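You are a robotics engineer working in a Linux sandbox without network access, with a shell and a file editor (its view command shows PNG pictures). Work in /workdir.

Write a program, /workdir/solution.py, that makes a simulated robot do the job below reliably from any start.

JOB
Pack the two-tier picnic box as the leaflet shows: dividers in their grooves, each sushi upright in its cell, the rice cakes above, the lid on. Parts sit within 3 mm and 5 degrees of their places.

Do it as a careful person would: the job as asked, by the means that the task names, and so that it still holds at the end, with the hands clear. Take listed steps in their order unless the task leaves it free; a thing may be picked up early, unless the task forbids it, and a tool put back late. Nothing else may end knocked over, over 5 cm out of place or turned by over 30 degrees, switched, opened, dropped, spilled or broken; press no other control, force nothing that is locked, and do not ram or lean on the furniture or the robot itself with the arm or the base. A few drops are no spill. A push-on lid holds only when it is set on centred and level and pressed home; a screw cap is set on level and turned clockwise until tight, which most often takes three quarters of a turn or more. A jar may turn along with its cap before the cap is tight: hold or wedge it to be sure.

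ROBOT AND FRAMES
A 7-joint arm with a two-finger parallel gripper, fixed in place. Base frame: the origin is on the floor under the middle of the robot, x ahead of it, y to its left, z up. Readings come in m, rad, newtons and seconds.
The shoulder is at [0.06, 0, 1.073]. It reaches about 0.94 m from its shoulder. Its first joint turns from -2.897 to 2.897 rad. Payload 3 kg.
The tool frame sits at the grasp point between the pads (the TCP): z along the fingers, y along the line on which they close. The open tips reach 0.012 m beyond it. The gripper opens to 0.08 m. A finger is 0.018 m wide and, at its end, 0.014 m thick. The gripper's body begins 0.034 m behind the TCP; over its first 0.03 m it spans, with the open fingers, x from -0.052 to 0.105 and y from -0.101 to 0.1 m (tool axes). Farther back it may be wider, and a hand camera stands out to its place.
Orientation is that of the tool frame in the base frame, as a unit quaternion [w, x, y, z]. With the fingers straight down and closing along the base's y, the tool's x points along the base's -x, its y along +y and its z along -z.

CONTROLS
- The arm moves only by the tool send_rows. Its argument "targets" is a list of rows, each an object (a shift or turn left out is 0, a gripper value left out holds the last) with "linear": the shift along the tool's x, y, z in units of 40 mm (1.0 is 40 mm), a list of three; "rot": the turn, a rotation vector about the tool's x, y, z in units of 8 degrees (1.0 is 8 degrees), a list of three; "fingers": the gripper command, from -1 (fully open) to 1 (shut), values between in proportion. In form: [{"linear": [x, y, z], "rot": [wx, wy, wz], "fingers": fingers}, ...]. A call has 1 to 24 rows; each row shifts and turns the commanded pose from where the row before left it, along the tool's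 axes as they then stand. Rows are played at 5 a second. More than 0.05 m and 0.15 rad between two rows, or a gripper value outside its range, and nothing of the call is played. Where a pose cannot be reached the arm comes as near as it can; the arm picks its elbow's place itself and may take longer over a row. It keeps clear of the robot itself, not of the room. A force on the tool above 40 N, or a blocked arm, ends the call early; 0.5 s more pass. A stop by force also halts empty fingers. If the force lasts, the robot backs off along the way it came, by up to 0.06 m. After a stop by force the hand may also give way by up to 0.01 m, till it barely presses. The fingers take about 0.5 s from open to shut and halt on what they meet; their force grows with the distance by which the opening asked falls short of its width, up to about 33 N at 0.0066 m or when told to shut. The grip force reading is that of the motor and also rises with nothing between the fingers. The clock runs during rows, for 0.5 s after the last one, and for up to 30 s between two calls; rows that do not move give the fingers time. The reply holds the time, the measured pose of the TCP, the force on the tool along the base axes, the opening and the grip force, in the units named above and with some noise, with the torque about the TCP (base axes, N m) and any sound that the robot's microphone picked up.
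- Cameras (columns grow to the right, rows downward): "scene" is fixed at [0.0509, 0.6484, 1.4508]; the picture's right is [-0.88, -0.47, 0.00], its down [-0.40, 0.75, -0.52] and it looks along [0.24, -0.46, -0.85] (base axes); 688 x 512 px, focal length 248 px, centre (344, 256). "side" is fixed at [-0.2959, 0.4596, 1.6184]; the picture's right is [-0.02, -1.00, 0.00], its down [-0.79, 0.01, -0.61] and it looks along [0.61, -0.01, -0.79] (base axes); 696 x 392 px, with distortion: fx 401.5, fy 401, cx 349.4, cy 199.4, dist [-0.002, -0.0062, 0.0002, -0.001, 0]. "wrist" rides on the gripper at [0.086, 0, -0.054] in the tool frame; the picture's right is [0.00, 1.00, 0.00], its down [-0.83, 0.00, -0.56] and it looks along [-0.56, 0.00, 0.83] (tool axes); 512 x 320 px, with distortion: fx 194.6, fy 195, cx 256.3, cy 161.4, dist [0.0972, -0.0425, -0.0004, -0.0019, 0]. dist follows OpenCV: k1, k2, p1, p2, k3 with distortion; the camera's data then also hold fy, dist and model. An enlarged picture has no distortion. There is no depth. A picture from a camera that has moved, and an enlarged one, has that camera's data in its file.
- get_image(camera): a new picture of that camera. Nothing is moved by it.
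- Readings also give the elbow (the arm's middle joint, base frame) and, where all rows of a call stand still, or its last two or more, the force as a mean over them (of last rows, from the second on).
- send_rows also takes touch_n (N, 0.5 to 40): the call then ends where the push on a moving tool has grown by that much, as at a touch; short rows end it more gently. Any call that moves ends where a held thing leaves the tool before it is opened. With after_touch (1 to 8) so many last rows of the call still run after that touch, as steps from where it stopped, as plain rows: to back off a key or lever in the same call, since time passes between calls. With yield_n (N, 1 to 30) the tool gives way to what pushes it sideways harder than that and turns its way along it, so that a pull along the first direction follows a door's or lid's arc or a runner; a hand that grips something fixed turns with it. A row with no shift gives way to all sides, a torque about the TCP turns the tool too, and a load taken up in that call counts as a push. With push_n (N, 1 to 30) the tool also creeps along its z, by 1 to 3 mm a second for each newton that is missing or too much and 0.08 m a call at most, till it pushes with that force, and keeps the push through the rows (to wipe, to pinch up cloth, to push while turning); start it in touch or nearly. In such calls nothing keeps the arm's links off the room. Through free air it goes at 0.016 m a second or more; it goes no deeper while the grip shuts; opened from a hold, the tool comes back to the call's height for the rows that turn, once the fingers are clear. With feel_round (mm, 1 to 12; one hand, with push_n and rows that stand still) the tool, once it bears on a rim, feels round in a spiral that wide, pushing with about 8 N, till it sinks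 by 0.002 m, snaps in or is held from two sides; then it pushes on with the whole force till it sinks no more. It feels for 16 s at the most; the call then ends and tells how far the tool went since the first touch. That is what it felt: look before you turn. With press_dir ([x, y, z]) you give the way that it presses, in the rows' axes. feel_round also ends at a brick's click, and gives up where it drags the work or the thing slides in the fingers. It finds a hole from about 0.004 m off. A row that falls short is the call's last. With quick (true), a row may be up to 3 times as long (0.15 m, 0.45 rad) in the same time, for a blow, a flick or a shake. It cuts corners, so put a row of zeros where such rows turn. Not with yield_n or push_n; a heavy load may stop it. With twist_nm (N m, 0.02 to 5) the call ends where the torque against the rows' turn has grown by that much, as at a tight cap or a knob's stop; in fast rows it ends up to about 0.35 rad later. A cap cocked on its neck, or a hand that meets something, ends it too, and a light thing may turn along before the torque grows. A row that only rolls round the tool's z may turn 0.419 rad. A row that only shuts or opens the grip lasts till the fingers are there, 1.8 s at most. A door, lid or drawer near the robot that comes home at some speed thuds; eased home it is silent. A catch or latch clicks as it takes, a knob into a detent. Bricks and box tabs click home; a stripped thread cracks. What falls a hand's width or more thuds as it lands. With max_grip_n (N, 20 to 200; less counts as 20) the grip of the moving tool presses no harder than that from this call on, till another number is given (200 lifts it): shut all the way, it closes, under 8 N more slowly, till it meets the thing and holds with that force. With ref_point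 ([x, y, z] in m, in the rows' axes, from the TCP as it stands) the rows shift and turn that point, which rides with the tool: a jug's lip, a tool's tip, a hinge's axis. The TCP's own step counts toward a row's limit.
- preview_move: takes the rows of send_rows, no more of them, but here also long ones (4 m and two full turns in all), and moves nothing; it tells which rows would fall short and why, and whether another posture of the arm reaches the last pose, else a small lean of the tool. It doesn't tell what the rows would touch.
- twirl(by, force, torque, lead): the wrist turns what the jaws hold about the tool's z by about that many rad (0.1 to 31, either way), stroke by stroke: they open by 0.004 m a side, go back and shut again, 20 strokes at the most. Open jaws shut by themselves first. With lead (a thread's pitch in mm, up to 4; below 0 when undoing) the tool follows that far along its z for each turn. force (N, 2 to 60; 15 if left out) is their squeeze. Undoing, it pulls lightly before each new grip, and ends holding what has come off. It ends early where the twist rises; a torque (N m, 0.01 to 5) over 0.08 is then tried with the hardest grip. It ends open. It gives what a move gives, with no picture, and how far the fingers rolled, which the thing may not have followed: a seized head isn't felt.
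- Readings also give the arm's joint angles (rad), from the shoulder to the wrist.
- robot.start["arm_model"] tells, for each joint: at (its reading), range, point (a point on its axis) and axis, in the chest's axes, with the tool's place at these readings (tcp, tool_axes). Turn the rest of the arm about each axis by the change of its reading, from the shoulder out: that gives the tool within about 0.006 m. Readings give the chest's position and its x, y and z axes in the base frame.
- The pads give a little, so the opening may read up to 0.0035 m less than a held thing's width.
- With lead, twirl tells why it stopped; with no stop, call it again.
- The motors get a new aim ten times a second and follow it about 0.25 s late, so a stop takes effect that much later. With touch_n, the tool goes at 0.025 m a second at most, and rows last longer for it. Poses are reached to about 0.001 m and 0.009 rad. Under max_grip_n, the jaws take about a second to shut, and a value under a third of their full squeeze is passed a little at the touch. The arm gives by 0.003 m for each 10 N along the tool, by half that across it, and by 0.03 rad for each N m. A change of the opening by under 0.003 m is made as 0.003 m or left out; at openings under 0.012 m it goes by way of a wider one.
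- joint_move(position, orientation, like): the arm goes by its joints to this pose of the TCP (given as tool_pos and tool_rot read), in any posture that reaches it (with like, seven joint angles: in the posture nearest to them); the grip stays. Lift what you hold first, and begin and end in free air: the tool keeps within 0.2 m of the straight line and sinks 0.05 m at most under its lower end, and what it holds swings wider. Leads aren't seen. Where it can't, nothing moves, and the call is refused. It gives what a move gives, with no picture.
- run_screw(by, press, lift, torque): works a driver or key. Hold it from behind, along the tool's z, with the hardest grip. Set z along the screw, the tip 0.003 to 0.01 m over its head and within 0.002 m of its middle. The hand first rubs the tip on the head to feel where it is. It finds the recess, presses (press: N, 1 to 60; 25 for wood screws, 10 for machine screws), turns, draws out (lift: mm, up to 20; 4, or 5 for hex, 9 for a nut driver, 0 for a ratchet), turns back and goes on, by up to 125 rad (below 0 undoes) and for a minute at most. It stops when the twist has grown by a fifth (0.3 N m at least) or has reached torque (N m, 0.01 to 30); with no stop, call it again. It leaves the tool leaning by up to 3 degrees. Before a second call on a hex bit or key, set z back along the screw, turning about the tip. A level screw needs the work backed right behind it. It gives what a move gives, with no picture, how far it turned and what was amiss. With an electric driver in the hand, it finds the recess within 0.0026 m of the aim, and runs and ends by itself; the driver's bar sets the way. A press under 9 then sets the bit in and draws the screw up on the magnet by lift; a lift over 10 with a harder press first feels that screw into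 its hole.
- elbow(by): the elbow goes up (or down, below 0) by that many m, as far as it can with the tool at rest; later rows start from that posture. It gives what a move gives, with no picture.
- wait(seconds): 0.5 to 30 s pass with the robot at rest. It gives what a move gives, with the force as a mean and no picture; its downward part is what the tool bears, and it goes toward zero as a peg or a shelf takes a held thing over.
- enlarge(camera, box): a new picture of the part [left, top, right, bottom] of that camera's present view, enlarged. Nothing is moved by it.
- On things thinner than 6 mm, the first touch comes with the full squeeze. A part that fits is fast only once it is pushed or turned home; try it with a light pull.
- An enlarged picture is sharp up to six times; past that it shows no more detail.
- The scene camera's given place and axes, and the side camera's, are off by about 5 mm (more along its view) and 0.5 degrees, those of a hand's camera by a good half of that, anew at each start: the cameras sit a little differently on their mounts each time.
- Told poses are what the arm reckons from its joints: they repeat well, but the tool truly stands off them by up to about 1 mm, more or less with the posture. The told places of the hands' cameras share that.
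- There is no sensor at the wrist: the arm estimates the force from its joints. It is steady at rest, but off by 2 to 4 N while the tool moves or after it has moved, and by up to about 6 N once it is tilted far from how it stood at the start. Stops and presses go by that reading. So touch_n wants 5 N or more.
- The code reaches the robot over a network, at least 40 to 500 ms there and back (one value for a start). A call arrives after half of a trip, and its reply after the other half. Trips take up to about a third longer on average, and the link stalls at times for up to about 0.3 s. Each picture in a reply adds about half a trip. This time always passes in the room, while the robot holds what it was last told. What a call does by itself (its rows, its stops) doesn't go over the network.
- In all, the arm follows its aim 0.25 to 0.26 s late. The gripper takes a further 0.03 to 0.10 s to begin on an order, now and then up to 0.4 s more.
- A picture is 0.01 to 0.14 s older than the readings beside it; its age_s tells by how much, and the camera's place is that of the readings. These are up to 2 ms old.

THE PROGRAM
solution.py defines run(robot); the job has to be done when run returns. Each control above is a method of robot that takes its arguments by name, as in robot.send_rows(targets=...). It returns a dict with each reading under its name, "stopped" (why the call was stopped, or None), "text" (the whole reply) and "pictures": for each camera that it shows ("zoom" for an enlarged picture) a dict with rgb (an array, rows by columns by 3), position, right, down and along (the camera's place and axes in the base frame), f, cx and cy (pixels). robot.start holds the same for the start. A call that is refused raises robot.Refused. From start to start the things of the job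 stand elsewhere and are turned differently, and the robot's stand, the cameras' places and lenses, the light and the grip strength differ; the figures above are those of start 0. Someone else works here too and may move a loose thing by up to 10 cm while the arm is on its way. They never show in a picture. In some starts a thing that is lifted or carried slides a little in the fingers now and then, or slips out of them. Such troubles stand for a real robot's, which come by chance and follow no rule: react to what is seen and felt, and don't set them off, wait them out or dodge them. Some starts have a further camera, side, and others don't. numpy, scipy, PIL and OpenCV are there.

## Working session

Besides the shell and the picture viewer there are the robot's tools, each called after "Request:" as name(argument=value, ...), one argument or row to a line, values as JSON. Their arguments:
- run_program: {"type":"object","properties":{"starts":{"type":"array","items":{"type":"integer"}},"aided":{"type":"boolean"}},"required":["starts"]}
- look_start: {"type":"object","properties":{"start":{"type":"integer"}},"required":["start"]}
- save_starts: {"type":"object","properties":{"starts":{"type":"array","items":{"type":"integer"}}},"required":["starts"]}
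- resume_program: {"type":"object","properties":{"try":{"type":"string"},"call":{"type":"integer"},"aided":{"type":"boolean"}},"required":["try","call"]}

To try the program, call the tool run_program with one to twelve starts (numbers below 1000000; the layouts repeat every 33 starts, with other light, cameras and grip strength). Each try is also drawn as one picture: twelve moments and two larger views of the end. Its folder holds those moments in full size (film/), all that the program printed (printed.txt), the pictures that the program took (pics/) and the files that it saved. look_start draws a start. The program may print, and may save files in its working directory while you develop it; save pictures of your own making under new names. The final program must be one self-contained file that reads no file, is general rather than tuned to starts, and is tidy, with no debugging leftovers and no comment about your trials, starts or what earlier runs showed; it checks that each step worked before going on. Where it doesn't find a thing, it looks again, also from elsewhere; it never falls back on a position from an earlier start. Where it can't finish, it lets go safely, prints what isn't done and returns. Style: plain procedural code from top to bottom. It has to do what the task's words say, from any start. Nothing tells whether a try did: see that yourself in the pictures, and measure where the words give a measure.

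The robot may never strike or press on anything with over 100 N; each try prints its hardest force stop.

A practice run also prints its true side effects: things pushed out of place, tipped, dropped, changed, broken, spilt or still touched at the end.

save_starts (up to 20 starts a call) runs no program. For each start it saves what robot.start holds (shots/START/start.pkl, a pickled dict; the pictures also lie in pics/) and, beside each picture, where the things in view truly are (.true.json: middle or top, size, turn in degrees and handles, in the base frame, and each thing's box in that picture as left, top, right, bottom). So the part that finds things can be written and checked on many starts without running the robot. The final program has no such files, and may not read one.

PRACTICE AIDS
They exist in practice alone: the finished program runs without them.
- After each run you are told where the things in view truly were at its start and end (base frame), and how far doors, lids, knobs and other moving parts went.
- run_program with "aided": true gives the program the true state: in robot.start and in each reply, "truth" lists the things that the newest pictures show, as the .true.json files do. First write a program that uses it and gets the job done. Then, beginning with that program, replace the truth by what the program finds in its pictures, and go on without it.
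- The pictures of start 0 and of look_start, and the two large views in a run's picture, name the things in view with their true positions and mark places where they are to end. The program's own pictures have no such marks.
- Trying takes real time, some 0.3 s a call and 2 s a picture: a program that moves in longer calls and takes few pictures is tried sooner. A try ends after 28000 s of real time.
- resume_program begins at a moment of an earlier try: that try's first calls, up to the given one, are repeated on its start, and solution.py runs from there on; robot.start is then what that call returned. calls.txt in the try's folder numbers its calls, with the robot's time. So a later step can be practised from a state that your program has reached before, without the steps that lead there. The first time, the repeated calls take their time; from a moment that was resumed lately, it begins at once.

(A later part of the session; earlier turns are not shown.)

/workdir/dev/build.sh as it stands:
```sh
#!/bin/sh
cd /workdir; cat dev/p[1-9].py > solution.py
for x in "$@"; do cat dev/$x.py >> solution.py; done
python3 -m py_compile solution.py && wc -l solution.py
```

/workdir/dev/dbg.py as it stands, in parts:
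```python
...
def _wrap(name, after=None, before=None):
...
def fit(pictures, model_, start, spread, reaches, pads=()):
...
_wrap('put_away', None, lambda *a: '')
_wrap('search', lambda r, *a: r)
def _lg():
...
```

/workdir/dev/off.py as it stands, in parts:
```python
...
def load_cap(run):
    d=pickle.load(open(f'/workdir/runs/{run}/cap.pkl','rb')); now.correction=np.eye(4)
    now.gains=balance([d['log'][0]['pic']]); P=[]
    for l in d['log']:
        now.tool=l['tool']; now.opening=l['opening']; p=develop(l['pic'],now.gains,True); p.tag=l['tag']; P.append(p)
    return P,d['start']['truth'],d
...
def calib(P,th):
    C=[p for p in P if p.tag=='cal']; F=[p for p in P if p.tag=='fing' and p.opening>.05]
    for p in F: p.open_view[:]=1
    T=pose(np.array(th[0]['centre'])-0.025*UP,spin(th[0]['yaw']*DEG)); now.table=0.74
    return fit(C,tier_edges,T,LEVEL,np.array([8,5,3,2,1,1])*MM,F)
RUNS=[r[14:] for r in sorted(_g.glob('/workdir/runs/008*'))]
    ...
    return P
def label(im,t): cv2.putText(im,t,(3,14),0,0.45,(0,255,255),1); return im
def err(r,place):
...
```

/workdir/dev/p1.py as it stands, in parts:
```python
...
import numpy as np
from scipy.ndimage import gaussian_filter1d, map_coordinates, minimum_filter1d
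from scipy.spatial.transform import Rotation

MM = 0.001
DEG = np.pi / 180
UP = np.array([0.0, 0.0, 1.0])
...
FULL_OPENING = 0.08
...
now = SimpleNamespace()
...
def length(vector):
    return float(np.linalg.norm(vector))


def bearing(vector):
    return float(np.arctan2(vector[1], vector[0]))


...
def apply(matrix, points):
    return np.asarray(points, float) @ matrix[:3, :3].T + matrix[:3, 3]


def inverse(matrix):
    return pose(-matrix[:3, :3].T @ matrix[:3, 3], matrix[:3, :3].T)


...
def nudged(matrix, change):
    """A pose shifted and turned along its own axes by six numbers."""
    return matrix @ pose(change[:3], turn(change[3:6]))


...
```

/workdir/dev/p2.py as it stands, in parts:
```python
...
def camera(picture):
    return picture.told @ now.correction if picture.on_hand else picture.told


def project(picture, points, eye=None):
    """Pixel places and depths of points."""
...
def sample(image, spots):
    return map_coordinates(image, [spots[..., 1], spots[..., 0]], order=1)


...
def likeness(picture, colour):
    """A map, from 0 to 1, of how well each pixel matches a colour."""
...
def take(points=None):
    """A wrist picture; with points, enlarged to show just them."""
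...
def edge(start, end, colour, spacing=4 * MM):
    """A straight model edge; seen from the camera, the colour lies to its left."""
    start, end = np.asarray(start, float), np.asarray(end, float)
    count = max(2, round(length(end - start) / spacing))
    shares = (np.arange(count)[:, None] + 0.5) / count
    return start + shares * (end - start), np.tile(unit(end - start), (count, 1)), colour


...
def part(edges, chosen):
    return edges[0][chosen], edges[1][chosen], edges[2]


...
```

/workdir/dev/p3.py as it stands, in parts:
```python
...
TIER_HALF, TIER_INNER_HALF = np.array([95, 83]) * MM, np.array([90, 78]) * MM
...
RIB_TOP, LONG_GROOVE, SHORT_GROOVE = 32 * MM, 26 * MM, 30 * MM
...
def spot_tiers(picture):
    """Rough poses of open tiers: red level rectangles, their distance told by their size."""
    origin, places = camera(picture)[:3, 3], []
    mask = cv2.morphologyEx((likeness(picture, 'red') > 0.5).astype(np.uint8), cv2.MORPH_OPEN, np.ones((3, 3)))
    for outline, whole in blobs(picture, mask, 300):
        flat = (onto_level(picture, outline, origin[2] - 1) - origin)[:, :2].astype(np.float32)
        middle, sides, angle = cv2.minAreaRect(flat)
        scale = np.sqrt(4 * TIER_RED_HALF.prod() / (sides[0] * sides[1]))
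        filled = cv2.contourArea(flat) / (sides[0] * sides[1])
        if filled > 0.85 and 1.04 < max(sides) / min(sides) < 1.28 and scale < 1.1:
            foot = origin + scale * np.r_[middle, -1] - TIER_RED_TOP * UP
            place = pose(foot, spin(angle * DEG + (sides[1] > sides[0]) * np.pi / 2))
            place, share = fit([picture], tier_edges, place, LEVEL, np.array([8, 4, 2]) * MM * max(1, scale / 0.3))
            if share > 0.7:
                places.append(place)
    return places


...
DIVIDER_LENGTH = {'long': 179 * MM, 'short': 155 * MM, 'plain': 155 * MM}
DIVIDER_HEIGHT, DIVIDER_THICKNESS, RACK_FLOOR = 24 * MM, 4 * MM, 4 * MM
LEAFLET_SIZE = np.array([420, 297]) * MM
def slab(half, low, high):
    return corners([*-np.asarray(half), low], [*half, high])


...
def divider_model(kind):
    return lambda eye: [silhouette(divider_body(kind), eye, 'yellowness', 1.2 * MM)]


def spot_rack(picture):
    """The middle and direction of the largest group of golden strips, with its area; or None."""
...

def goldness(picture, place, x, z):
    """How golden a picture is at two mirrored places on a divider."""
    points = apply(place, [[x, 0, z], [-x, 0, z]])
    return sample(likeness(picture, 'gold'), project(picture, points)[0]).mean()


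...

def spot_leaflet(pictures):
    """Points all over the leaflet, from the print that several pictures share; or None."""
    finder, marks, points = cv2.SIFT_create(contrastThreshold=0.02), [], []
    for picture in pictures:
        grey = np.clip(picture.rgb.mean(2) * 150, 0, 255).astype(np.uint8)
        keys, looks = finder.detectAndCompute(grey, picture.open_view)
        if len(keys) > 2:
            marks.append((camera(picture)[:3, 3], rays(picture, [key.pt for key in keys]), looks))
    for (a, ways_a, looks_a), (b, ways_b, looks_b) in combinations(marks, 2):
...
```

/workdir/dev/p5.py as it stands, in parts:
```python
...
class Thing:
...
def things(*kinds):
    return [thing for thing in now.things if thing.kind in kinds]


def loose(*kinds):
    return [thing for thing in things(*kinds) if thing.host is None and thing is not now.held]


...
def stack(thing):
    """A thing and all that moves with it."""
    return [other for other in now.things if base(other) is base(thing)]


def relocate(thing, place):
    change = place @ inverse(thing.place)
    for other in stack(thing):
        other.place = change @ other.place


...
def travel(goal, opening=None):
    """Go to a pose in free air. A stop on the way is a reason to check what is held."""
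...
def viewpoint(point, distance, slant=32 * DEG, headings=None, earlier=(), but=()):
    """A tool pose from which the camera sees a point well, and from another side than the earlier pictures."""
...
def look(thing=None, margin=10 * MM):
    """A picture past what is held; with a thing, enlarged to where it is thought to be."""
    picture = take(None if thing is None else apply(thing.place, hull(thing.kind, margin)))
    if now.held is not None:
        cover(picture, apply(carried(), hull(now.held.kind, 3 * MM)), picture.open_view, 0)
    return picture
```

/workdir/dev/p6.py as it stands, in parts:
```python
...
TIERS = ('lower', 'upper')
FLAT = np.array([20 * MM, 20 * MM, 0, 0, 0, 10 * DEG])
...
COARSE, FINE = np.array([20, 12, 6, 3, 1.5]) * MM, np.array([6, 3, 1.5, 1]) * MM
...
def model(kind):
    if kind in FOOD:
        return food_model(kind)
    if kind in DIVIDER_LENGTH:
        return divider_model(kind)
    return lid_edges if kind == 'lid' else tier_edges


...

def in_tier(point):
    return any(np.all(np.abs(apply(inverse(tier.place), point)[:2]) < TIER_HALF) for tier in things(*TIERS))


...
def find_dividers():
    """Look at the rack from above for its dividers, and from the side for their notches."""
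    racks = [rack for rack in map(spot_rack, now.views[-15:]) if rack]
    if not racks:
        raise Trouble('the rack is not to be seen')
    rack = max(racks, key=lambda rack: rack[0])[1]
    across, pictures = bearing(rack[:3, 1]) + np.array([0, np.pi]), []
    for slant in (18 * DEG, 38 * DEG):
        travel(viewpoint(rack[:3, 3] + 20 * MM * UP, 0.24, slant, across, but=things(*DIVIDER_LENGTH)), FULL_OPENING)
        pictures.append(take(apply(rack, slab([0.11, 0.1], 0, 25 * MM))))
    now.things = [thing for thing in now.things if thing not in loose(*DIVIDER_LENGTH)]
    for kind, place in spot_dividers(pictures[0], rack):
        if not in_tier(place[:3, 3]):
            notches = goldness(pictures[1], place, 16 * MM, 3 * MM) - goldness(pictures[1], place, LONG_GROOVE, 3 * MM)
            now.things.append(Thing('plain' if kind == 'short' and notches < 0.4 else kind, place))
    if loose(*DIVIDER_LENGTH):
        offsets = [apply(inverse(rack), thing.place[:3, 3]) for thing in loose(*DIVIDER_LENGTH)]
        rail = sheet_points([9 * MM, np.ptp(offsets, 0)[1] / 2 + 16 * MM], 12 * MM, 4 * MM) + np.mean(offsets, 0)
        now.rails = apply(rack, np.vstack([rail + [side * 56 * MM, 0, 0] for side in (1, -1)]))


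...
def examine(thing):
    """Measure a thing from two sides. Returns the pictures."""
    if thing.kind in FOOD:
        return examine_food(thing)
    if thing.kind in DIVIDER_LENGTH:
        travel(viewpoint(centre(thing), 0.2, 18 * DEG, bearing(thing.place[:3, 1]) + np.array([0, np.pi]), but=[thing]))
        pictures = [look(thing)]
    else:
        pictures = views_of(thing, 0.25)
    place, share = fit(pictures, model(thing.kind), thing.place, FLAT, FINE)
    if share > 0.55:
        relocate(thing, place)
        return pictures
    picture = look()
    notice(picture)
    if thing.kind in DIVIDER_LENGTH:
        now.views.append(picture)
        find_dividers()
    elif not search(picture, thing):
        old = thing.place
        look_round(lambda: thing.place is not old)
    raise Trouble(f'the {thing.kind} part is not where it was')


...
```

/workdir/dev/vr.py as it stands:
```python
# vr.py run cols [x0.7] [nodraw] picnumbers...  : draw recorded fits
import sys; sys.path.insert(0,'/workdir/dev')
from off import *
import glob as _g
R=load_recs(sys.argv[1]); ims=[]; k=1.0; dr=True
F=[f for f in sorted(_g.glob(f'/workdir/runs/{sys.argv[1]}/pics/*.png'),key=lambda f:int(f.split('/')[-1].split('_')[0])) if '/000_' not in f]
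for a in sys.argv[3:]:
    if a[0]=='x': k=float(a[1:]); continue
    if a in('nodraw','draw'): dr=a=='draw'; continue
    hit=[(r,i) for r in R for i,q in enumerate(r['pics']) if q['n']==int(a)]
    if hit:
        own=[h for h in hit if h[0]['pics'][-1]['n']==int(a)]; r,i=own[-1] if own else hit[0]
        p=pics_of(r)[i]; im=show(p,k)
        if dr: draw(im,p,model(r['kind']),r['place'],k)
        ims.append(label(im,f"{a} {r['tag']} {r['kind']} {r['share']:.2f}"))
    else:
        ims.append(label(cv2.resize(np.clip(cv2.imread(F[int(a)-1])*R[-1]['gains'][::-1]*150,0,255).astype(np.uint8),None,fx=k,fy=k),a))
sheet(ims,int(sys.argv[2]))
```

```bash
cd /workdir && python3 - <<'E'
s=open('dev/p3.py').read()
s=s.replace("DIVIDER_HEIGHT, DIVIDER_THICKNESS, RACK_FLOOR = 24 * MM, 4 * MM, 4 * MM","DIVIDER_HEIGHT, DIVIDER_THICKNESS, RACK_FLOOR = 23.6 * MM, 3.5 * MM, 4 * MM")
a=s.index('def goldness'); b=s.index('def spot_leaflet')
s=s[:a]+'''def yellow_at(picture, place, x, y, z):
    """How yellow a picture is at points given in a pose's frame."""
    points = apply(place, np.stack(np.broadcast_arrays(x, y, z), -1))
    return sample(likeness(picture, 'yellowness'), project(picture, points)[0])


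def spot_dividers(picture, rack):
    """The dividers that stand side by side around this pose, as (long or short, pose)."""
    steps, found = np.arange(-120, 121) * MM, []
    tops = yellow_at(picture, rack, steps, steps[:, None], DIVIDER_HEIGHT)
    across = gaussian_filter1d(np.median(tops[:, 70:-70], 1), 1.5)
    for row in find_peaks(across, distance=18, prominence=0.3 * np.ptp(across))[0]:
        along = tops[row - 1:row + 2].max(0)
        golden = label(binary_closing(along > 0.6 * np.median(along[70:-70]), np.ones(9)))[0]
        strip = steps[golden == golden[len(steps) // 2]]
        kind = min(('long', 'short'), key=lambda kind: abs(DIVIDER_LENGTH[kind] - np.ptp(strip)))
        place, share = fit([picture], divider_model(kind), nudged(rack, [strip.mean(), steps[row], 0, 0, 0, 0]),
                           [10 * MM, 10 * MM, 0, 0, 0, 5 * DEG], np.array([5, 3, 1.5]) * MM)
        if share > 0.4 and abs(DIVIDER_LENGTH[kind] - np.ptp(strip)) < 10 * MM:
            found.append((kind, place))
    return found


def notches(picture, place):
    """From 0 to about 1: how plainly a short divider's side shows the notches in its lower edge."""
    sides, face = np.array([-1, 1]), np.sign(apply(inverse(place), camera(picture)[:3, 3])[1]) * DIVIDER_THICKNESS / 2
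    shade = yellow_at(picture, place, sides * (LONG_GROOVE + np.arange(-9, 10)[:, None] * MM), face, 5 * MM)
    return 1 - np.mean(shade[5:-5].min(0) / np.maximum(np.median(shade, 0), 0.05))


'''+s[b:]
open('dev/p3.py','w').write(s)
s=open('dev/p1.py').read()
s=s.replace("from scipy.ndimage import gaussian_filter1d, map_coordinates, minimum_filter1d\n","from scipy.ndimage import binary_closing, gaussian_filter1d, label, map_coordinates, minimum_filter1d\nfrom scipy.signal import find_peaks\n")
open('dev/p1.py','w').write(s)
s=open('dev/off.py').read().replace('def label(','def caption(')
open('dev/off.py','w').write(s)
s=open('dev/vr.py').read().replace('label(','caption(')
open('dev/vr.py','w').write(s)
s=open('dev/p6.py').read()
s=s.replace('''def in_tier(point):
    return any(np.all(np.abs(apply(inverse(tier.place), point)[:2]) < TIER_HALF) for tier in things(*TIERS))
''','''def over_box(point):
    """Whether a point lies within the outline of a tier or the lid."""
    return any(np.all(np.abs(apply(inverse(part.place), point)[:2]) < TIER_HALF) for part in things(*TIERS, 'lid'))
''').replace('in_tier(','over_box(')
a=s.index('    rack = max(racks'); b=s.index('    if loose(*DIVIDER_LENGTH):\n        offsets')
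s=s[:a]+'''    rack, pictures = max(racks, key=lambda rack: rack[0])[1], []
    for slant in (18 * DEG, 36 * DEG):
        across = bearing(rack[:3, 1]) + np.array([0, np.pi])
        travel(viewpoint(rack[:3, 3] + 20 * MM * UP, 0.24, slant, across, but=things(*DIVIDER_LENGTH)), FULL_OPENING)
        if not pictures:
            rack = (spot_rack(look()) or (0, rack))[1]
        pictures.append(take(apply(rack, slab([0.11, 0.1], 0, 25 * MM))))
    now.things = [thing for thing in now.things if thing not in loose(*DIVIDER_LENGTH)]
    for kind, place in spot_dividers(pictures[0], rack):
        if not over_box(place[:3, 3]):
            now.things.append(Thing('plain' if kind == 'short' and notches(pictures[1], place) < 0.25 else kind, place))
'''+s[b:]
s=s.replace("        if share > 0.7:\n            relocate(tier, place)","        if share > 0.55:\n            relocate(tier, place)")
s=s.replace("    if share > 0.55:\n        relocate(thing, place)\n        return pictures","    if share > 0.45:\n        relocate(thing, place)\n        return pictures")
open('dev/p6.py','w').write(s)
s=open('dev/dbg.py').read()
s=s.replace("_wrap('search',","_wrap('notches', lambda r, *a: round(r, 2))\n_wrap('search',")
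open('dev/dbg.py','w').write(s)
E
cat > tmp/t24.py <<'E'
import sys; sys.path.insert(0,'dev')
from off import *
for r in RUNS:
    P,th,d=load_cap(r); calib(P,th); G=lambda t:[p for p in P if p.tag==t][0]; o=[]
    rk=spot_rack(G('rack'))[1]
    for k,T in spot_dividers(G('rack'),rk):
        t=min(th,key=lambda t:length(T[:3,3]-t['centre'])); e=(T[:3,3]+.012*UP-t['centre'])*1e3
        sh=fit([G('rack')],model(k),T,FLAT,FINE)[1]
        o.append(f"{k[0]}/{t['name'][0]} {length(e[:2]):.1f} {sh:.2f}"+(f" n{notches(G('rack'),T):.2f}" if k=='short' else ''))
    print(r[-2:],' | '.join(o))
E
python3 tmp/t24.py; dev/build.sh dbg
```

```text
33 l/l 1.4 0.89 | l/l 1.1 0.91 | s/s 1.0 0.91 n0.79 | s/s 1.0 0.99 n0.03
36 l/l 1.0 0.85 | l/l 0.8 0.86 | s/s 1.0 0.86 n0.54 | s/s 1.3 0.98 n0.19
37 l/l 1.5 0.88 | l/l 1.4 0.90 | s/s 0.5 0.86 n0.66 | s/s 0.5 1.00 n0.08
38 l/l 1.2 0.85 | l/l 1.2 0.89 | s/s 0.3 0.86 n0.54 | s/s 0.4 1.00 n0.17
39 l/l 0.3 0.88 | l/l 0.3 0.91 | s/s 1.1 0.89 n0.70 | s/s 1.4 1.00 n0.14
41 l/l 0.9 0.89 | l/l 0.8 0.89 | s/s 0.4 0.86 n0.67 | s/s 1.7 1.00 n0.10
43 l/l 0.7 0.89 | l/l 0.6 0.90 | s/s 0.5 0.92 n0.67 | s/s 0.3 1.00 n0.07
44 l/l 1.7 0.88 | l/l 1.5 0.89 | s/s 1.0 0.88 n0.63 | s/s 0.9 0.99 n0.06
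46 l/l 1.5 0.89 | l/l 1.4 0.88 | s/s 0.5 0.91 n0.81 | s/s 0.6 1.00 n0.04
48 l/l 0.7 0.89 | l/l 0.6 0.89 | s/s 0.4 0.93 n0.79 | s/s 0.9 1.00 n0.03
49 l/l 0.8 0.89 | l/l 0.6 0.90 | s/s 1.6 0.90 n0.85 | s/s 1.3 1.00 n0.03
50 l/l 0.3 0.90 | l/l 0.2 0.91 | s/s 0.2 0.92 n0.85 | s/s 0.3 1.00 n0.06
1670 solution.py
```

Request:
run_program(
  starts=[1,4],
  aided=true,
)

```text
start 1: the program ran to its end; ended at 1042 s after 713 calls; force stops 0; side effects: pb cucumber0 broken; picture: runs/010_start1/film.png
truly, at the start (base frame, m): lower tier middle [0.548, 0.336, 0.767], turned -45.0 degrees; upper tier middle [0.775, 0.144, 0.765], turned -36.0 degrees; picnic box lid middle [0.39, 0.513, 0.754], turned -45.0 degrees; long notched divider middle [0.463, 0.25, 0.756], turned -45.0 degrees; long notched divider middle [0.443, 0.23, 0.756], turned -45.0 degrees; short notched divider middle [0.423, 0.211, 0.756], turned -45.0 degrees; short notched divider middle [0.403, 0.191, 0.756], turned -45.0 degrees; plain divider middle [0.383, 0.171, 0.756], turned -45.0 degrees; salmon sushi middle [0.279, 0.244, 0.754], turned -139.0 degrees; salmon sushi middle [0.134, 0.621, 0.754], turned -92.0 degrees; tuna sushi middle [0.083, 0.433, 0.754], turned 29.0 degrees; tuna sushi middle [0.236, 0.482, 0.764], turned 151.0 degrees; egg sushi middle [0.06, 0.545, 0.754], turned -128.0 degrees; egg sushi middle [0.325, 0.29, 0.764], turned 148.0 degrees; cucumber roll middle [0.243, 0.655, 0.753], turned 113.0 degrees; cucumber roll middle [0.145, 0.407, 0.759], turned -17.0 degrees
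truly, at the end (base frame, m): lower tier middle [0.549, 0.336, 0.767], turned -45.0 degrees; upper tier middle [0.549, 0.335, 0.814], turned -45.0 degrees; picnic box lid middle [0.549, 0.334, 0.85], turned -45.0 degrees; long notched divider middle [0.531, 0.317, 0.762], turned -45.0 degrees; long notched divider middle [0.568, 0.354, 0.762], turned -45.0 degrees; short notched divider middle [0.571, 0.314, 0.762], turned 45.0 degrees; short notched divider middle [0.528, 0.357, 0.762], turned 45.0 degrees; plain divider middle [0.55, 0.335, 0.809], turned 45.0 degrees; salmon sushi middle [0.547, 0.418, 0.764], turned -93.0 degrees; salmon sushi middle [0.555, 0.257, 0.764], turned 102.0 degrees; tuna sushi middle [0.475, 0.343, 0.764], turned -56.0 degrees; tuna sushi middle [0.627, 0.325, 0.764], turned 130.0 degrees; egg sushi middle [0.514, 0.301, 0.764], turned -167.0 degrees; egg sushi middle [0.589, 0.376, 0.764], turned 54.0 degrees; cucumber roll middle [0.593, 0.292, 0.763], turned 72.0 degrees; cucumber roll middle [0.504, 0.38, 0.763], turned -75.0 degrees
Trying again: the tuna piece is not in the fingers.
Trying again: the cucumber piece is not in the fingers.
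Trying again: the cucumber piece is not in the fingers.
Trying again: the egg piece is not where it was.
Trying again: the egg piece is not where it was.

start 4: the program ran to its end; ended at 672 s after 441 calls; force stops 0; side effects: none; picture: runs/010_start4/film.png
truly, at the start (base frame, m): lower tier middle [0.537, 0.396, 0.767], turned 111.0 degrees; upper tier middle [0.712, 0.209, 0.765], turned 133.0 degrees; picnic box lid middle [0.381, 0.572, 0.754], turned -144.0 degrees; long notched divider middle [0.427, 0.286, 0.756], turned -45.0 degrees; long notched divider middle [0.407, 0.266, 0.756], turned -45.0 degrees; short notched divider middle [0.387, 0.246, 0.756], turned -45.0 degrees; short notched divider middle [0.368, 0.226, 0.756], turned -45.0 degrees; plain divider middle [0.348, 0.206, 0.756], turned -45.0 degrees; salmon sushi middle [0.038, 0.601, 0.754], turned -16.0 degrees; salmon sushi middle [0.195, 0.403, 0.764], turned -112.0 degrees; tuna sushi middle [0.151, 0.37, 0.754], turned 127.0 degrees; tuna sushi middle [0.114, 0.677, 0.754], turned -51.0 degrees; egg sushi middle [0.309, 0.361, 0.764], turned 26.0 degrees; egg sushi middle [0.254, 0.649, 0.754], turned 83.0 degrees; cucumber roll middle [0.206, 0.304, 0.753], turned 156.0 degrees; cucumber roll middle [0.137, 0.445, 0.763], turned 63.0 degrees
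truly, at the end (base frame, m): lower tier middle [0.538, 0.396, 0.767], turned 111.0 degrees; upper tier middle [0.538, 0.396, 0.814], turned -69.0 degrees; picnic box lid middle [0.381, 0.572, 0.754], turned -144.0 degrees; long notched divider middle [0.513, 0.387, 0.762], turned -69.0 degrees; long notched divider middle [0.562, 0.405, 0.762], turned -69.0 degrees; short notched divider middle [0.548, 0.368, 0.762], turned 21.0 degrees; short notched divider middle [0.527, 0.424, 0.762], turned 21.0 degrees; plain divider middle [0.348, 0.206, 0.756], turned -45.0 degrees; salmon sushi middle [0.511, 0.324, 0.764], turned 147.0 degrees; salmon sushi middle [0.564, 0.471, 0.764], turned -67.0 degrees; tuna sushi middle [0.472, 0.434, 0.764], turned 50.0 degrees; tuna sushi middle [0.605, 0.358, 0.764], turned -84.0 degrees; egg sushi middle [0.587, 0.418, 0.764], turned 57.0 degrees; egg sushi middle [0.489, 0.376, 0.764], turned 57.0 degrees; cucumber roll middle [0.516, 0.45, 0.763], turned -153.0 degrees; cucumber roll middle [0.56, 0.339, 0.763], turned 98.0 degrees
Trying again: the salmon piece is not where it was.
Trying again: the cucumber piece is not in the fingers.
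Trying again: no plain piece is to be seen.
Trying again: the rack is not to be seen.
Trying again: the rack is not to be seen.
Trying again: the rack is not to be seen.
Trying again: the rack is not to be seen.
Stopped: the rack is not to be seen. Not packed: plain, pink, pink, green, green, lid.
```

```bash
cd /workdir; ls runs/010_start1; cp solution.py tmp/sol_010.py; grep -v '^      ' runs/010_start1/log.txt | sed 's/stopped in row/row/; s/: the force on the tool changed.*F/ F/' | cut -c1-150 | sed -n '1,175p' | grep -v 'fit pick.*d\[ *-\?0\. \+-\?0\. \+-\?0\.\]'
```

```text
calls.txt
film
film.png
log.txt
pics
printed.txt
recs.pkl
solution.py
[  41.8 c23 p11]  fit calibrate upper share 0.94 d[ 1.3  0.4 -3.9] r[-0.   0.  -0.4] 
[  50.2 c27 p13]  fit survey upper share 1.00 d[ 0.9 -0.1 -3.2] r[-0.  -0.  -0.3] ERR[-0.1 -1.2 -0.8] tilt0 dyaw0.0
[  77.2 c46 p22]   notches -> 0.93 (0.0s)
[  77.2 c46 p22]   notches -> 0.96 (0.0s)
[  77.2 c46 p22]   notches -> 0.01 (0.0s)
[  77.2 c46 p22]  find_dividers -> ['long', 'long', 'short', 'short', 'plain'] (0.4s)
[  77.2 c46 p22] survey -> table 739.2 leaflet 2145 corr [ 0.   0.5 -0.8] [ 0.6 -0.3  0.2]
[  77.2 c46 p22] pack ==================== ('long', 'lower', 0, 26, 7, 0)
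[  79.3 c48 p23]   fit examine long share 0.90 d[ 0.2 -0.1  0. ] r[-0.  0.  0.] ERR[-0.2 -0.2 -1. ] tilt0 dyaw-0.2
[  79.3 c48 p23]  plan -> 0.2 lean 0 at [-10.   0.  24.] worldlean 0 (0.0s)
[  83.7 c50 p24]   fit pick long share 0.92 d[ 0.5  0.2 -0. ] r[ 0.  -0.  -0.1] ERR[ 0.2 -0.4 -1. ] tilt0 dyaw-0.3
[  92.5 c58 p25]   fit check_grip long share 0.95 d[0.1 0.1 0. ] r[-0.   0.  -0.4] ERR[ 1.  -0.4 -0.9] tilt0 dyaw-0.7
[  92.5 c58 p25]  pick -> opening 3.2 squeeze 39.5 (0.1s)
[  96.2 c60 p26]   fit track lower share 0.66 d[0.2 0.5 0. ] r[-0.  -0.  -0.3] ERR[ 0.8 -1.1 -1. ] tilt0 dyaw-0.5
[  97.1 c62 p27]   fit check_grip long share 0.93 d[-0.5  0.   0. ] r[-0.  0. -0.] ERR[ 0.1 -0.3 -0.9] tilt0 dyaw-0.2
[ 106.2 c67 p27]   STOP send_rows 12 {'touch_n': 10} row 9 F [-0.7  1.8  2.6]
[ 106.2 c67 p27]   let_go long rel lower [ 0.  26.2  8. ] y0.1 t0.2 F[-0.7  1.8  2.6] open 3.2 sq 40.2
[ 110.8 c70 p27] pack ==================== ('long', 'lower', 0, -26, 7, 0)
[ 115.0 c72 p28]   fit examine long share 0.89 d[0.5 0.2 0. ] r[-0. -0. -0.] ERR[-0.6 -0.4 -1. ] tilt0 dyaw-0.3
[ 115.0 c72 p28]  plan -> 0.3 lean 0 at [-10.   0.  24.] worldlean 0 (0.0s)
[ 119.4 c74 p29]   fit pick long share 0.91 d[ 0.8  0.3 -0. ] r[ 0. -0. -0.] ERR[ 0.1 -0.7 -1. ] tilt0 dyaw-0.3
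[ 128.2 c82 p30]   fit check_grip long share 0.96 d[-0.6  0.   0. ] r[ 0.   0.  -0.5] ERR[ 0.7 -0.5 -1.1] tilt1 dyaw0.1
[ 128.2 c82 p30]  pick -> opening 3.0 squeeze 40.5 (0.1s)
[ 131.2 c84 p31]   fit track lower share 0.99 d[ 0.3 -0.5  0. ] r[0.  0.  0.1] ERR[ 0.7 -1.7 -1. ] tilt0 dyaw-0.4
[ 132.2 c86 p32]   fit check_grip long share 0.99 d[ 0.5 -0.1  0. ] r[ 0.   0.  -0.1] ERR[ 0.9 -0.9 -1.4] tilt0 dyaw-0.5
[ 140.5 c90 p32]   STOP send_rows 12 {'touch_n': 10} row 9 F [ 0.1 -1.   2.6]
[ 140.5 c90 p32]   let_go long rel lower [ -0.  -25.4   8.1] y-0.1 t0.1 F[ 0.1 -1.   2.6] open 3.0 sq 40.4
[ 145.3 c93 p32] pack ==================== ('short', 'lower', -30, 0, 7, 90)
[ 149.6 c95 p33]   fit examine short share 0.88 d[-0.1 -0.6  0. ] r[-0.  0. -0.] ERR[ 0.3 -0.7 -1. ] tilt0 dyaw-0.3
[ 149.6 c95 p33]  plan -> 0.1 lean 0 at [ 0.  0. 24.] worldlean 0 (0.0s)
[ 153.9 c97 p34]   fit pick short share 0.91 d[ 0.3  0.2 -0. ] r[0.  0.  0.1] ERR[ 0.6 -0.8 -1. ] tilt0 dyaw-0.2
[ 160.1 c102 p35]   fit check_grip short share 1.00 d[0.1 0.4 0. ] r[-0.  -0.  -0.5] ERR[ 0.4 -0.8 -1.1] tilt0 dyaw-0.7
[ 160.1 c102 p35]  pick -> opening 3.2 squeeze 39.4 (0.1s)
[ 164.8 c104 p36]   fit track lower share 0.70 d[-1.5  0.4  0. ] r[ 0. -0. -0.] ERR[-0.1 -0.3 -1. ] tilt0 dyaw-0.4
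[ 166.2 c106 p37]   fit check_grip short share 0.95 d[-1.7 -0.2  0. ] r[ 0.  -0.   0.4] ERR[-0.2 -0.4 -1.2] tilt0 dyaw-0.7
[ 175.3 c111 p37]   STOP send_rows 12 {'touch_n': 10} row 10 F [-1.  -0.4  3.6]
[ 175.3 c111 p37]   let_go short rel lower [-30.3   0.1   7.9] y90.1 t0.1 F[-1.  -0.4  3.6] open 3.2 sq 39.7
[ 180.1 c114 p37] pack ==================== ('short', 'lower', 30, 0, 7, 90)
[ 182.8 c116 p38]   fit examine short share 0.88 d[ 0.2 -0.5  0. ] r[-0.  -0.   0.1] ERR[ 0.  -0.7 -1. ] tilt0 dyaw-0.2
[ 182.8 c116 p38]  plan -> 0.1 lean 0 at [ 0.  0. 24.] worldlean 0 (0.0s)
[ 187.2 c118 p39]   fit pick short share 0.94 d[ 0.2 -0.   0. ] r[0. 0. 0.] ERR[ 0.1 -0.8 -1. ] tilt0 dyaw-0.2
[ 195.7 c126 p40]   fit check_grip short share 0.97 d[0.5 0.2 0. ] r[-0.   0.  -0.4] ERR[ 0.8 -0.9 -1.1] tilt0 dyaw-0.8
[ 195.7 c126 p40]  pick -> opening 3.2 squeeze 39.9 (0.1s)
[ 200.5 c128 p41]   fit track lower share 0.75 d[0.4 0.8 0. ] r[0.  0.  0.1] ERR[ 0.7 -0.1 -1. ] tilt0 dyaw-0.3
[ 201.5 c130 p42]   fit check_grip short share 0.95 d[-1.9 -0.3  0. ] r[0.  0.  0.2] ERR[-0.4 -1.2 -0.8] tilt0 dyaw-0.3
[ 210.2 c135 p42]   STOP send_rows 11 {'touch_n': 10} row 8 F [0.3 1.3 2. ]
[ 210.2 c135 p42]   let_go short rel lower [29.8 -0.2  7.9] y90.1 t0.2 F[0.3 1.3 2. ] open 3.2 sq 39.7
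[ 215.1 c138 p42] pack ==================== ('tuna', 'lower', -60, -52, 7, 0)
[ 223.8 c143 p45]   fit_food -> tuna 0.93 [ 83.7 432.3 740.5] y-0.0 t0.0 ERR[ 0.7 -0.7  0.6] tilt0 (0.1s)
[ 223.8 c143 p45]  plan -> 6.0 lean 6 at [-4.8  0.  22. ] worldlean 6 (6.6s)
[ 231.6 c145 p46]   fit pick tuna share 0.82 d[-0.1  0.3  0.1] r[-0. -0. -0.] ERR[ 1.  -0.7  0.7] tilt0
[ 239.4 c152 p47]   fit check_grip tuna share 0.31 d[-0.1 -0.1 -0.4] r[ 0.3  0.9 -0. ] ERR[-0.9 -0.8 -0.4] tilt2
[ 239.4 c152 p47]   pick TROUBLE the tuna piece is not in the fingers
[ 239.4 c152 p47]  pack TROUBLE the tuna piece is not in the fingers
[ 239.4 c152 p47] pack ==================== ('tuna', 'lower', -60, -52, 7, 0)
[ 246.8 c157 p50]   fit_food -> tuna 0.97 [ 89.8 429.1 740.4] y-0.0 t0.0 ERR[-0.2 -0.9  0.5] tilt0 (0.1s)
[ 246.8 c157 p50]  plan -> 6.0 lean 6 at [ 4.8  0.  22. ] worldlean 6 (6.8s)
[ 255.4 c159 p51]   fit pick tuna share 0.90 d[ 0.1  0.2 -0.1] r[-0.  0. -0.] ERR[-0.5 -0.9  0.4] tilt0
[ 264.0 c167 p52]   fit check_grip tuna share 0.68 d[-0.6  0.1 -1.1] r[-0.6  4.   0. ] ERR[-0.6 -0.3 -0.2] tilt0
[ 264.0 c167 p52]  pick -> opening 29.5 squeeze 2.4 (0.1s)
[ 269.3 c169 p53]   fit track lower share 0.90 d[0.2 0.5 0. ] r[ 0.  -0.   0.1] ERR[ 0.2  0.1 -1. ] tilt0 dyaw-0.3
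[ 270.8 c171 p54]   fit check_grip tuna share 0.70 d[-0.1 -0.1 -0.5] r[ 0.3  3.3 -0. ] ERR[ 0.6 -0.5 -1.7] tilt4
[ 275.9 c174 p54]   let_go tuna rel lower [-60.4 -52.1  22.6] y52.2 t0.2 F[-0.3 -0.4  2.3] open 29.5 sq 2.5
[ 280.6 c177 p54] pack ==================== ('tuna', 'lower', 60, 52, 7, 0)
[ 290.1 c183 p57]   fit_food -> tuna 0.94 [234.1 481.  749.9] y-0.0 t0.0 ERR[ 0.1 -1.   0. ] tilt0 (0.1s)
[ 290.1 c183 p57]  plan -> 6.0 lean 6 at [ 4.8  0.  22. ] worldlean 6 (7.9s)
[ 299.8 c185 p58]   fit pick tuna share 0.85 d[0.1 0.2 0.1] r[0. 0. 0.] ERR[ 0.1 -1.3  0.2] tilt0
[ 308.3 c193 p59]   fit check_grip tuna share 0.43 d[-0.1  0.1 -0.2] r[-1.   1.6  0. ] ERR[-0.7 -1.2 -0.4] tilt0
[ 308.3 c193 p59]  pick -> opening 29.6 squeeze 2.3 (0.1s)
[ 313.7 c195 p60]   fit track lower share 0.87 d[ 0.3 -1.6 -0. ] r[0.  0.  0.1] ERR[-0.8 -1.2 -1. ] tilt0 dyaw-0.2
[ 315.0 c197 p61]   fit check_grip tuna share 0.47 d[-0.1  0.2 -0.1] r[-1.4  0.9  0. ] ERR[-0.9 -1.3 -0.6] tilt2
[ 322.7 c203 p61]   let_go tuna rel lower [60.1 52.1 24.4] y-124.0 t0.4 F[-0.2  0.5  3.1] open 29.6 sq 2.8
[ 327.5 c206 p61] pack ==================== ('salmon', 'lower', -60, 52, 7, 0)
[ 337.1 c212 p64]   fit_food -> salmon 0.91 [278.8 243.  740.5] y-0.0 t0.0 ERR[-0.2 -1.   0.6] tilt0 (0.1s)
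[ 337.1 c212 p64]  plan -> 6.0 lean 6 at [-4.8  0.  22. ] worldlean 6 (8.6s)
[ 348.9 c215 p65]   fit pick salmon share 0.88 d[-0.1 -0.4  0.1] r[-0. -0.  0.] ERR[-0.1 -1.4  0.6] tilt0
[ 357.7 c223 p66]   fit check_grip salmon share 0.42 d[-0.1 -0.  -1.4] r[ 0.2  4.5 -0. ] ERR[ 0.2  0.2 -0.7] tilt1
[ 357.7 c223 p66]  pick -> opening 29.6 squeeze 2.4 (0.1s)
[ 364.1 c226 p67]   fit track lower share 0.93 d[-2.4  2.9  0. ] r[-0.  -0.  -0.1] ERR[-0.4  2.5 -1. ] tilt0 dyaw-0.3
[ 366.4 c229 p68]   fit check_grip salmon share 0.65 d[-0.   0.2  0.7] r[-1.1 -0.9 -0. ] ERR[-0.4  0.8  0.7] tilt5
[ 374.8 c236 p68]   let_go salmon rel lower [-60.2  52.4  24.8] y123.8 t0.1 F[-0.9  0.  12.5] open 29.6 sq 3.1
[ 380.1 c239 p68] pack ==================== ('salmon', 'lower', 60, -52, 7, 0)
[ 390.8 c246 p71]   fit_food -> salmon 0.95 [135.  620.5 741.1] y0.0 t0.0 ERR[ 1.  -0.5  1.2] tilt0 (0.1s)
[ 390.8 c246 p71]  plan -> 6.1 lean 6 at [ 4.8  0.  22. ] worldlean 6 (8.7s)
[ 402.4 c249 p72]   fit pick salmon share 0.94 d[-0.1  0.  -0.1] r[ 0.  0. -0.] ERR[ 1.1 -0.4  1.1] tilt0
[ 411.1 c257 p73]   fit check_grip salmon share 0.66 d[-0.1  0.2 -0.2] r[-1.4  1.5  0. ] ERR[-0.2 -0.6  1.2] tilt0
[ 411.1 c257 p73]  pick -> opening 29.6 squeeze 2.2 (0.1s)
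[ 419.6 c261 p74]   fit track lower share 0.68 d[ 2.2 -1.7  0. ] r[0.  0.  0.2] ERR[-0.1 -1.3 -1. ] tilt0 dyaw-0.1
[ 422.7 c264 p75]   fit check_grip salmon share 0.84 d[-0.5  0.  -0.8] r[0.5 0.8 0. ] ERR[-0.7  0.2  0.2] tilt2
[ 430.9 c271 p75]   let_go salmon rel lower [ 60.5 -52.4  23.8] y132.0 t0.5 F[0.9 1.1 0.3] open 29.6 sq 2.1
[ 435.7 c274 p75] pack ==================== ('plum', 'lower', 0, 0, 7, 0)
[ 446.4 c281 p78]   fit_food -> plum 0.80 [181.7 551.3 750.4] y0.2 t1.0  (0.7s)
[ 446.4 c281 p78]  plan -> 2.3 lean 0 at [ 0.  0. 28.] worldlean 1 (0.2s)
[ 449.9 c284 p79]   fit pick plum share 0.68 d[ 0.1  0.3 -0.1] r[-0.  0.  0.] 
[ 455.2 c288 p79]   STOP send_rows 4 {} row 4: the held thing left the tool; the commanded pose is now the measured one F [-0.6  1.1  2.4]
[ 456.8 c290 p80]   fit check_grip plum share 0.52 d[-1.1 -0.1 -2.1] r[ 0.5  0.4 -0. ] 
[ 456.8 c290 p80]  pick -> opening 29.5 squeeze 2.6 (0.2s)
[ 462.6 c293 p81]   fit track lower share 0.63 d[ 0.1 -0.4  0. ] r[-0. -0.  0.] ERR[-0.3 -1.6 -1. ] tilt0 dyaw-0.1
[ 465.1 c296 p82]   fit check_grip plum share 0.50 d[-0.1  0.  -0.5] r[-0.1  1.   0. ] 
[ 471.2 c300 p82]   STOP send_rows 12 {'touch_n': 8} row 12 F [0.1 1.  1.8]
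[ 471.2 c300 p82]   let_go plum rel lower [ 0.4  0.7 15.4] y4.0 t0.1 F[0.1 1.  1.8] open 29.4 sq 2.3
[ 476.0 c303 p82] pack ==================== ('cucumber', 'lower', -60, 0, 7, 0)
[ 488.1 c311 p85]   fit_food -> cucumber 0.90 [146.2 409.9 747.3] y-8.2 t25.5 ERR[ 0.1 -0.3  0.8] tilt26 (0.6s)
[ 488.1 c311 p85]  plan -> 3.0 lean 0 at [ 0.  0. 28.] worldlean 25 (0.2s)
[ 493.1 c314 p86]   fit pick cucumber share 0.82 d[0.1 0.3 0.1] r[-0.  0.  0.] ERR[ 0.2 -0.7  0.8] tilt26
[ 500.2 c320 p86]   STOP send_rows 4 {} row 4: the held thing left the tool; the commanded pose is now the measured one F [-0.6  0.7  1.7]
[ 501.8 c322 p87]   fit check_grip cucumber share 0.58 d[0.3 0.1 0.3] r[-0.7  1.1  0. ] ERR[0.9 0.5 0.8] tilt25
[ 501.8 c322 p87]  pick -> opening 29.1 squeeze 2.7 (0.1s)
[ 507.5 c325 p88]   fit track lower share 0.64 d[-2.7 -0.6  0. ] r[-0.   0.  -0.9] ERR[-2.6 -0.1 -1. ] tilt0 dyaw-1.0
[ 509.5 c328 p89]   fit check_grip cucumber share 0.60 d[0.1 0.1 0.1] r[-0.4 -0.7 -0. ] ERR[ 0.8 -0.3  1.1] tilt3
[ 517.4 c335 p89]   let_go cucumber rel lower [-60.2   0.4  18.1] y-163.7 t0.3 F[-4.   2.5 10.5] open 29.0 sq 2.1
[ 522.6 c338 p89] pack ==================== ('cucumber', 'lower', 60, 0, 7, 0)
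[ 534.9 c346 p92]   fit_food -> cucumber 0.96 [243.8 654.8 740.5] y-0.0 t0.0 ERR[ 0.8 -0.2  1.3] tilt0 (0.1s)
[ 534.9 c346 p92]  plan -> 2.3 lean 0 at [ 0.  0. 28.] worldlean 0 (0.2s)
[ 538.0 c349 p93]   fit pick cucumber share 0.81 d[ 0.   0.3 -0.1] r[-0. -0. -0.] ERR[0.9 0.1 1.2] tilt0
[ 544.9 c355 p93]   STOP send_rows 4 {} row 2: the held thing left the tool; the commanded pose is now the measured one F [ 1.2 -0.1  0.6]
[ 546.5 c357 p94]   fit check_grip cucumber share 0.00 d[0. 0. 0.] r[0. 0. 0.] ERR[ 1.   0.6 36.8] tilt0
[ 546.5 c357 p94]   pick TROUBLE the cucumber piece is not in the fingers
[ 546.5 c357 p94]  pack TROUBLE the cucumber piece is not in the fingers
[ 546.5 c357 p94] pack ==================== ('cucumber', 'lower', 60, 0, 7, 0)
[ 557.2 c365 p97]   fit_food -> cucumber 0.77 [243.6 654.9 740.9] y0.0 t0.0 ERR[ 0.6 -0.1  1.7] tilt0 (0.5s)
[ 557.2 c365 p97]  plan -> 2.3 lean 0 at [ 0.  0. 28.] worldlean 0 (0.1s)
[ 560.2 c368 p98]   fit pick cucumber share 0.40 d[ 0.1 -0.   0.1] r[-0. -0. -0.] ERR[ 0.6 -0.   1.8] tilt0
[ 568.8 c376 p99]   fit check_grip cucumber share 0.00 d[0. 0. 0.] r[0. 0. 0.] ERR[ 0.7 -0.4 37.5] tilt0
[ 568.8 c376 p99]   pick TROUBLE the cucumber piece is not in the fingers
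[ 568.8 c376 p99]  pack TROUBLE the cucumber piece is not in the fingers
[ 568.8 c376 p99] pack ==================== ('cucumber', 'lower', 60, 0, 7, 0)
[ 578.9 c384 p102]   fit_food -> cucumber 0.78 [243.7 658.6 741. ] y-0.2 t8.3 ERR[0.6 1.6 1.7] tilt0 (0.5s)
[ 578.9 c384 p102]  plan -> 2.4 lean 0 at [ 0.  0. 28.] worldlean 8 (0.1s)
[ 583.0 c387 p103]   fit pick cucumber share 0.51 d[-0.   0.1 -0.1] r[-0.  0. -0.] ERR[0.5 1.7 1.6] tilt0
[ 589.7 c393 p103]   STOP send_rows 4 {} row 3: the held thing left the tool; the commanded pose is now the measured one F [-1.2  1.6  0.6]
[ 591.3 c395 p104]   fit check_grip cucumber share 0.38 d[0.2 0.1 0.2] r[-0.9  0.7  0. ] ERR[0.3 0.8 1.5] tilt1
[ 591.3 c395 p104]  pick -> opening 27.9 squeeze 2.1 (0.1s)
[ 598.2 c398 p105]   fit track lower share 0.60 d[4.2 1.1 0. ] r[ 0.  -0.   0.8] ERR[ 1.1 -2.3 -1. ] tilt0 dyaw-0.1
[ 600.9 c401 p106]   fit check_grip cucumber share 0.46 d[ 0.  0. -0.] r[-0.6  1.   0. ] ERR[1.  0.9 1.4] tilt7
[ 609.6 c408 p106]   let_go cucumber rel lower [59.9  0.1 19.1] y-0.2 t0.2 F[-0.2  2.6  8.3] open 30.4 sq 0.2
[ 614.6 c411 p106] pack ==================== ('egg', 'lower', 0, 52, 7, 0)
[ 625.8 c419 p109]   fit_food -> egg 0.93 [323.9 289.6 750.3] y0.0 t0.0 ERR[-0.1 -0.4  0.4] tilt0 (0.1s)
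[ 625.8 c419 p109]  plan -> 3.8 lean 0 at [ 0.   0.  22.5] worldlean 0 (0.2s)
[ 628.1 c422 p110]   fit pick egg share 0.85 d[-0.   0.4  0.3] r[-0.  0. -0.] ERR[-0.3 -0.8  0.7] tilt0
[ 634.3 c427 p111]   fit check_grip egg share 0.62 d[ 0.   0.1 -0. ] r[-0.7  1.5  0. ] ERR[-0.3  0.   0. ] tilt2
[ 634.3 c427 p111]  pick -> opening 29.6 squeeze 2.3 (0.1s)
[ 639.9 c430 p112]   fit track lower share 0.62 d[-1.1  1.9  0. ] r[0.  0.  0.1] ERR[ 1.6 -0.3 -1. ] tilt0 dyaw-0.1
[ 642.4 c433 p113]   fit check_grip egg share 0.77 d[-0.  -0.1 -0.2] r[ 0.9  2.3 -0. ] ERR[0.8 0.  0.1] tilt3
[ 650.8 c440 p113]   let_go egg rel lower [-0.1 52.6 23. ] y99.8 t0.1 F[1.4 1.5 8.2] open 29.6 sq 3.1
[ 656.0 c443 p113] pack ==================== ('egg', 'lower', 0, -52, 7, 0)
[ 667.5 c450 p116]   fit_food -> egg 0.96 [ 60.1 543.9 740.4] y-0.0 t0.0 ERR[ 0.1 -1.1  0.5] tilt0 (0.1s)
[ 667.5 c450 p116]  plan -> 3.9 lean 0 at [ 0.   0.  22.5] worldlean 0 (0.2s)
[ 670.0 c453 p117]   pick TROUBLE the egg piece is not where it was
[ 670.0 c453 p117]  pack TROUBLE the egg piece is not where it was
[ 670.0 c453 p117] pack ==================== ('egg', 'lower', 0, -52, 7, 0)
[ 672.1 c456 p118]   examine TROUBLE the egg piece is not where it was
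[ 672.1 c456 p118]  pack TROUBLE the egg piece is not where it was
[ 672.1 c456 p118] pack ==================== ('egg', 'lower', 0, -52, 7, 0)
[ 682.8 c464 p121]   fit_food -> egg 0.96 [130.3 555.1 740.3] y-0.0 t0.0 ERR[0.3 0.1 0.4] tilt0 (0.1s)
[ 682.8 c464 p121]  plan -> 3.7 lean 0 at [ 0.   0.  22.5] worldlean 0 (0.1s)
[ 685.3 c467 p122]   fit pick egg share 0.85 d[-0.   0.3  0.1] r[-0.  0.  0.] ERR[-0.   0.1  0.5] tilt0
[ 693.9 c475 p123]   fit check_grip egg share 0.72 d[0.3 0.1 0.3] r[-1.  2.  0.] ERR[0.4 0.1 0.7] tilt1
```

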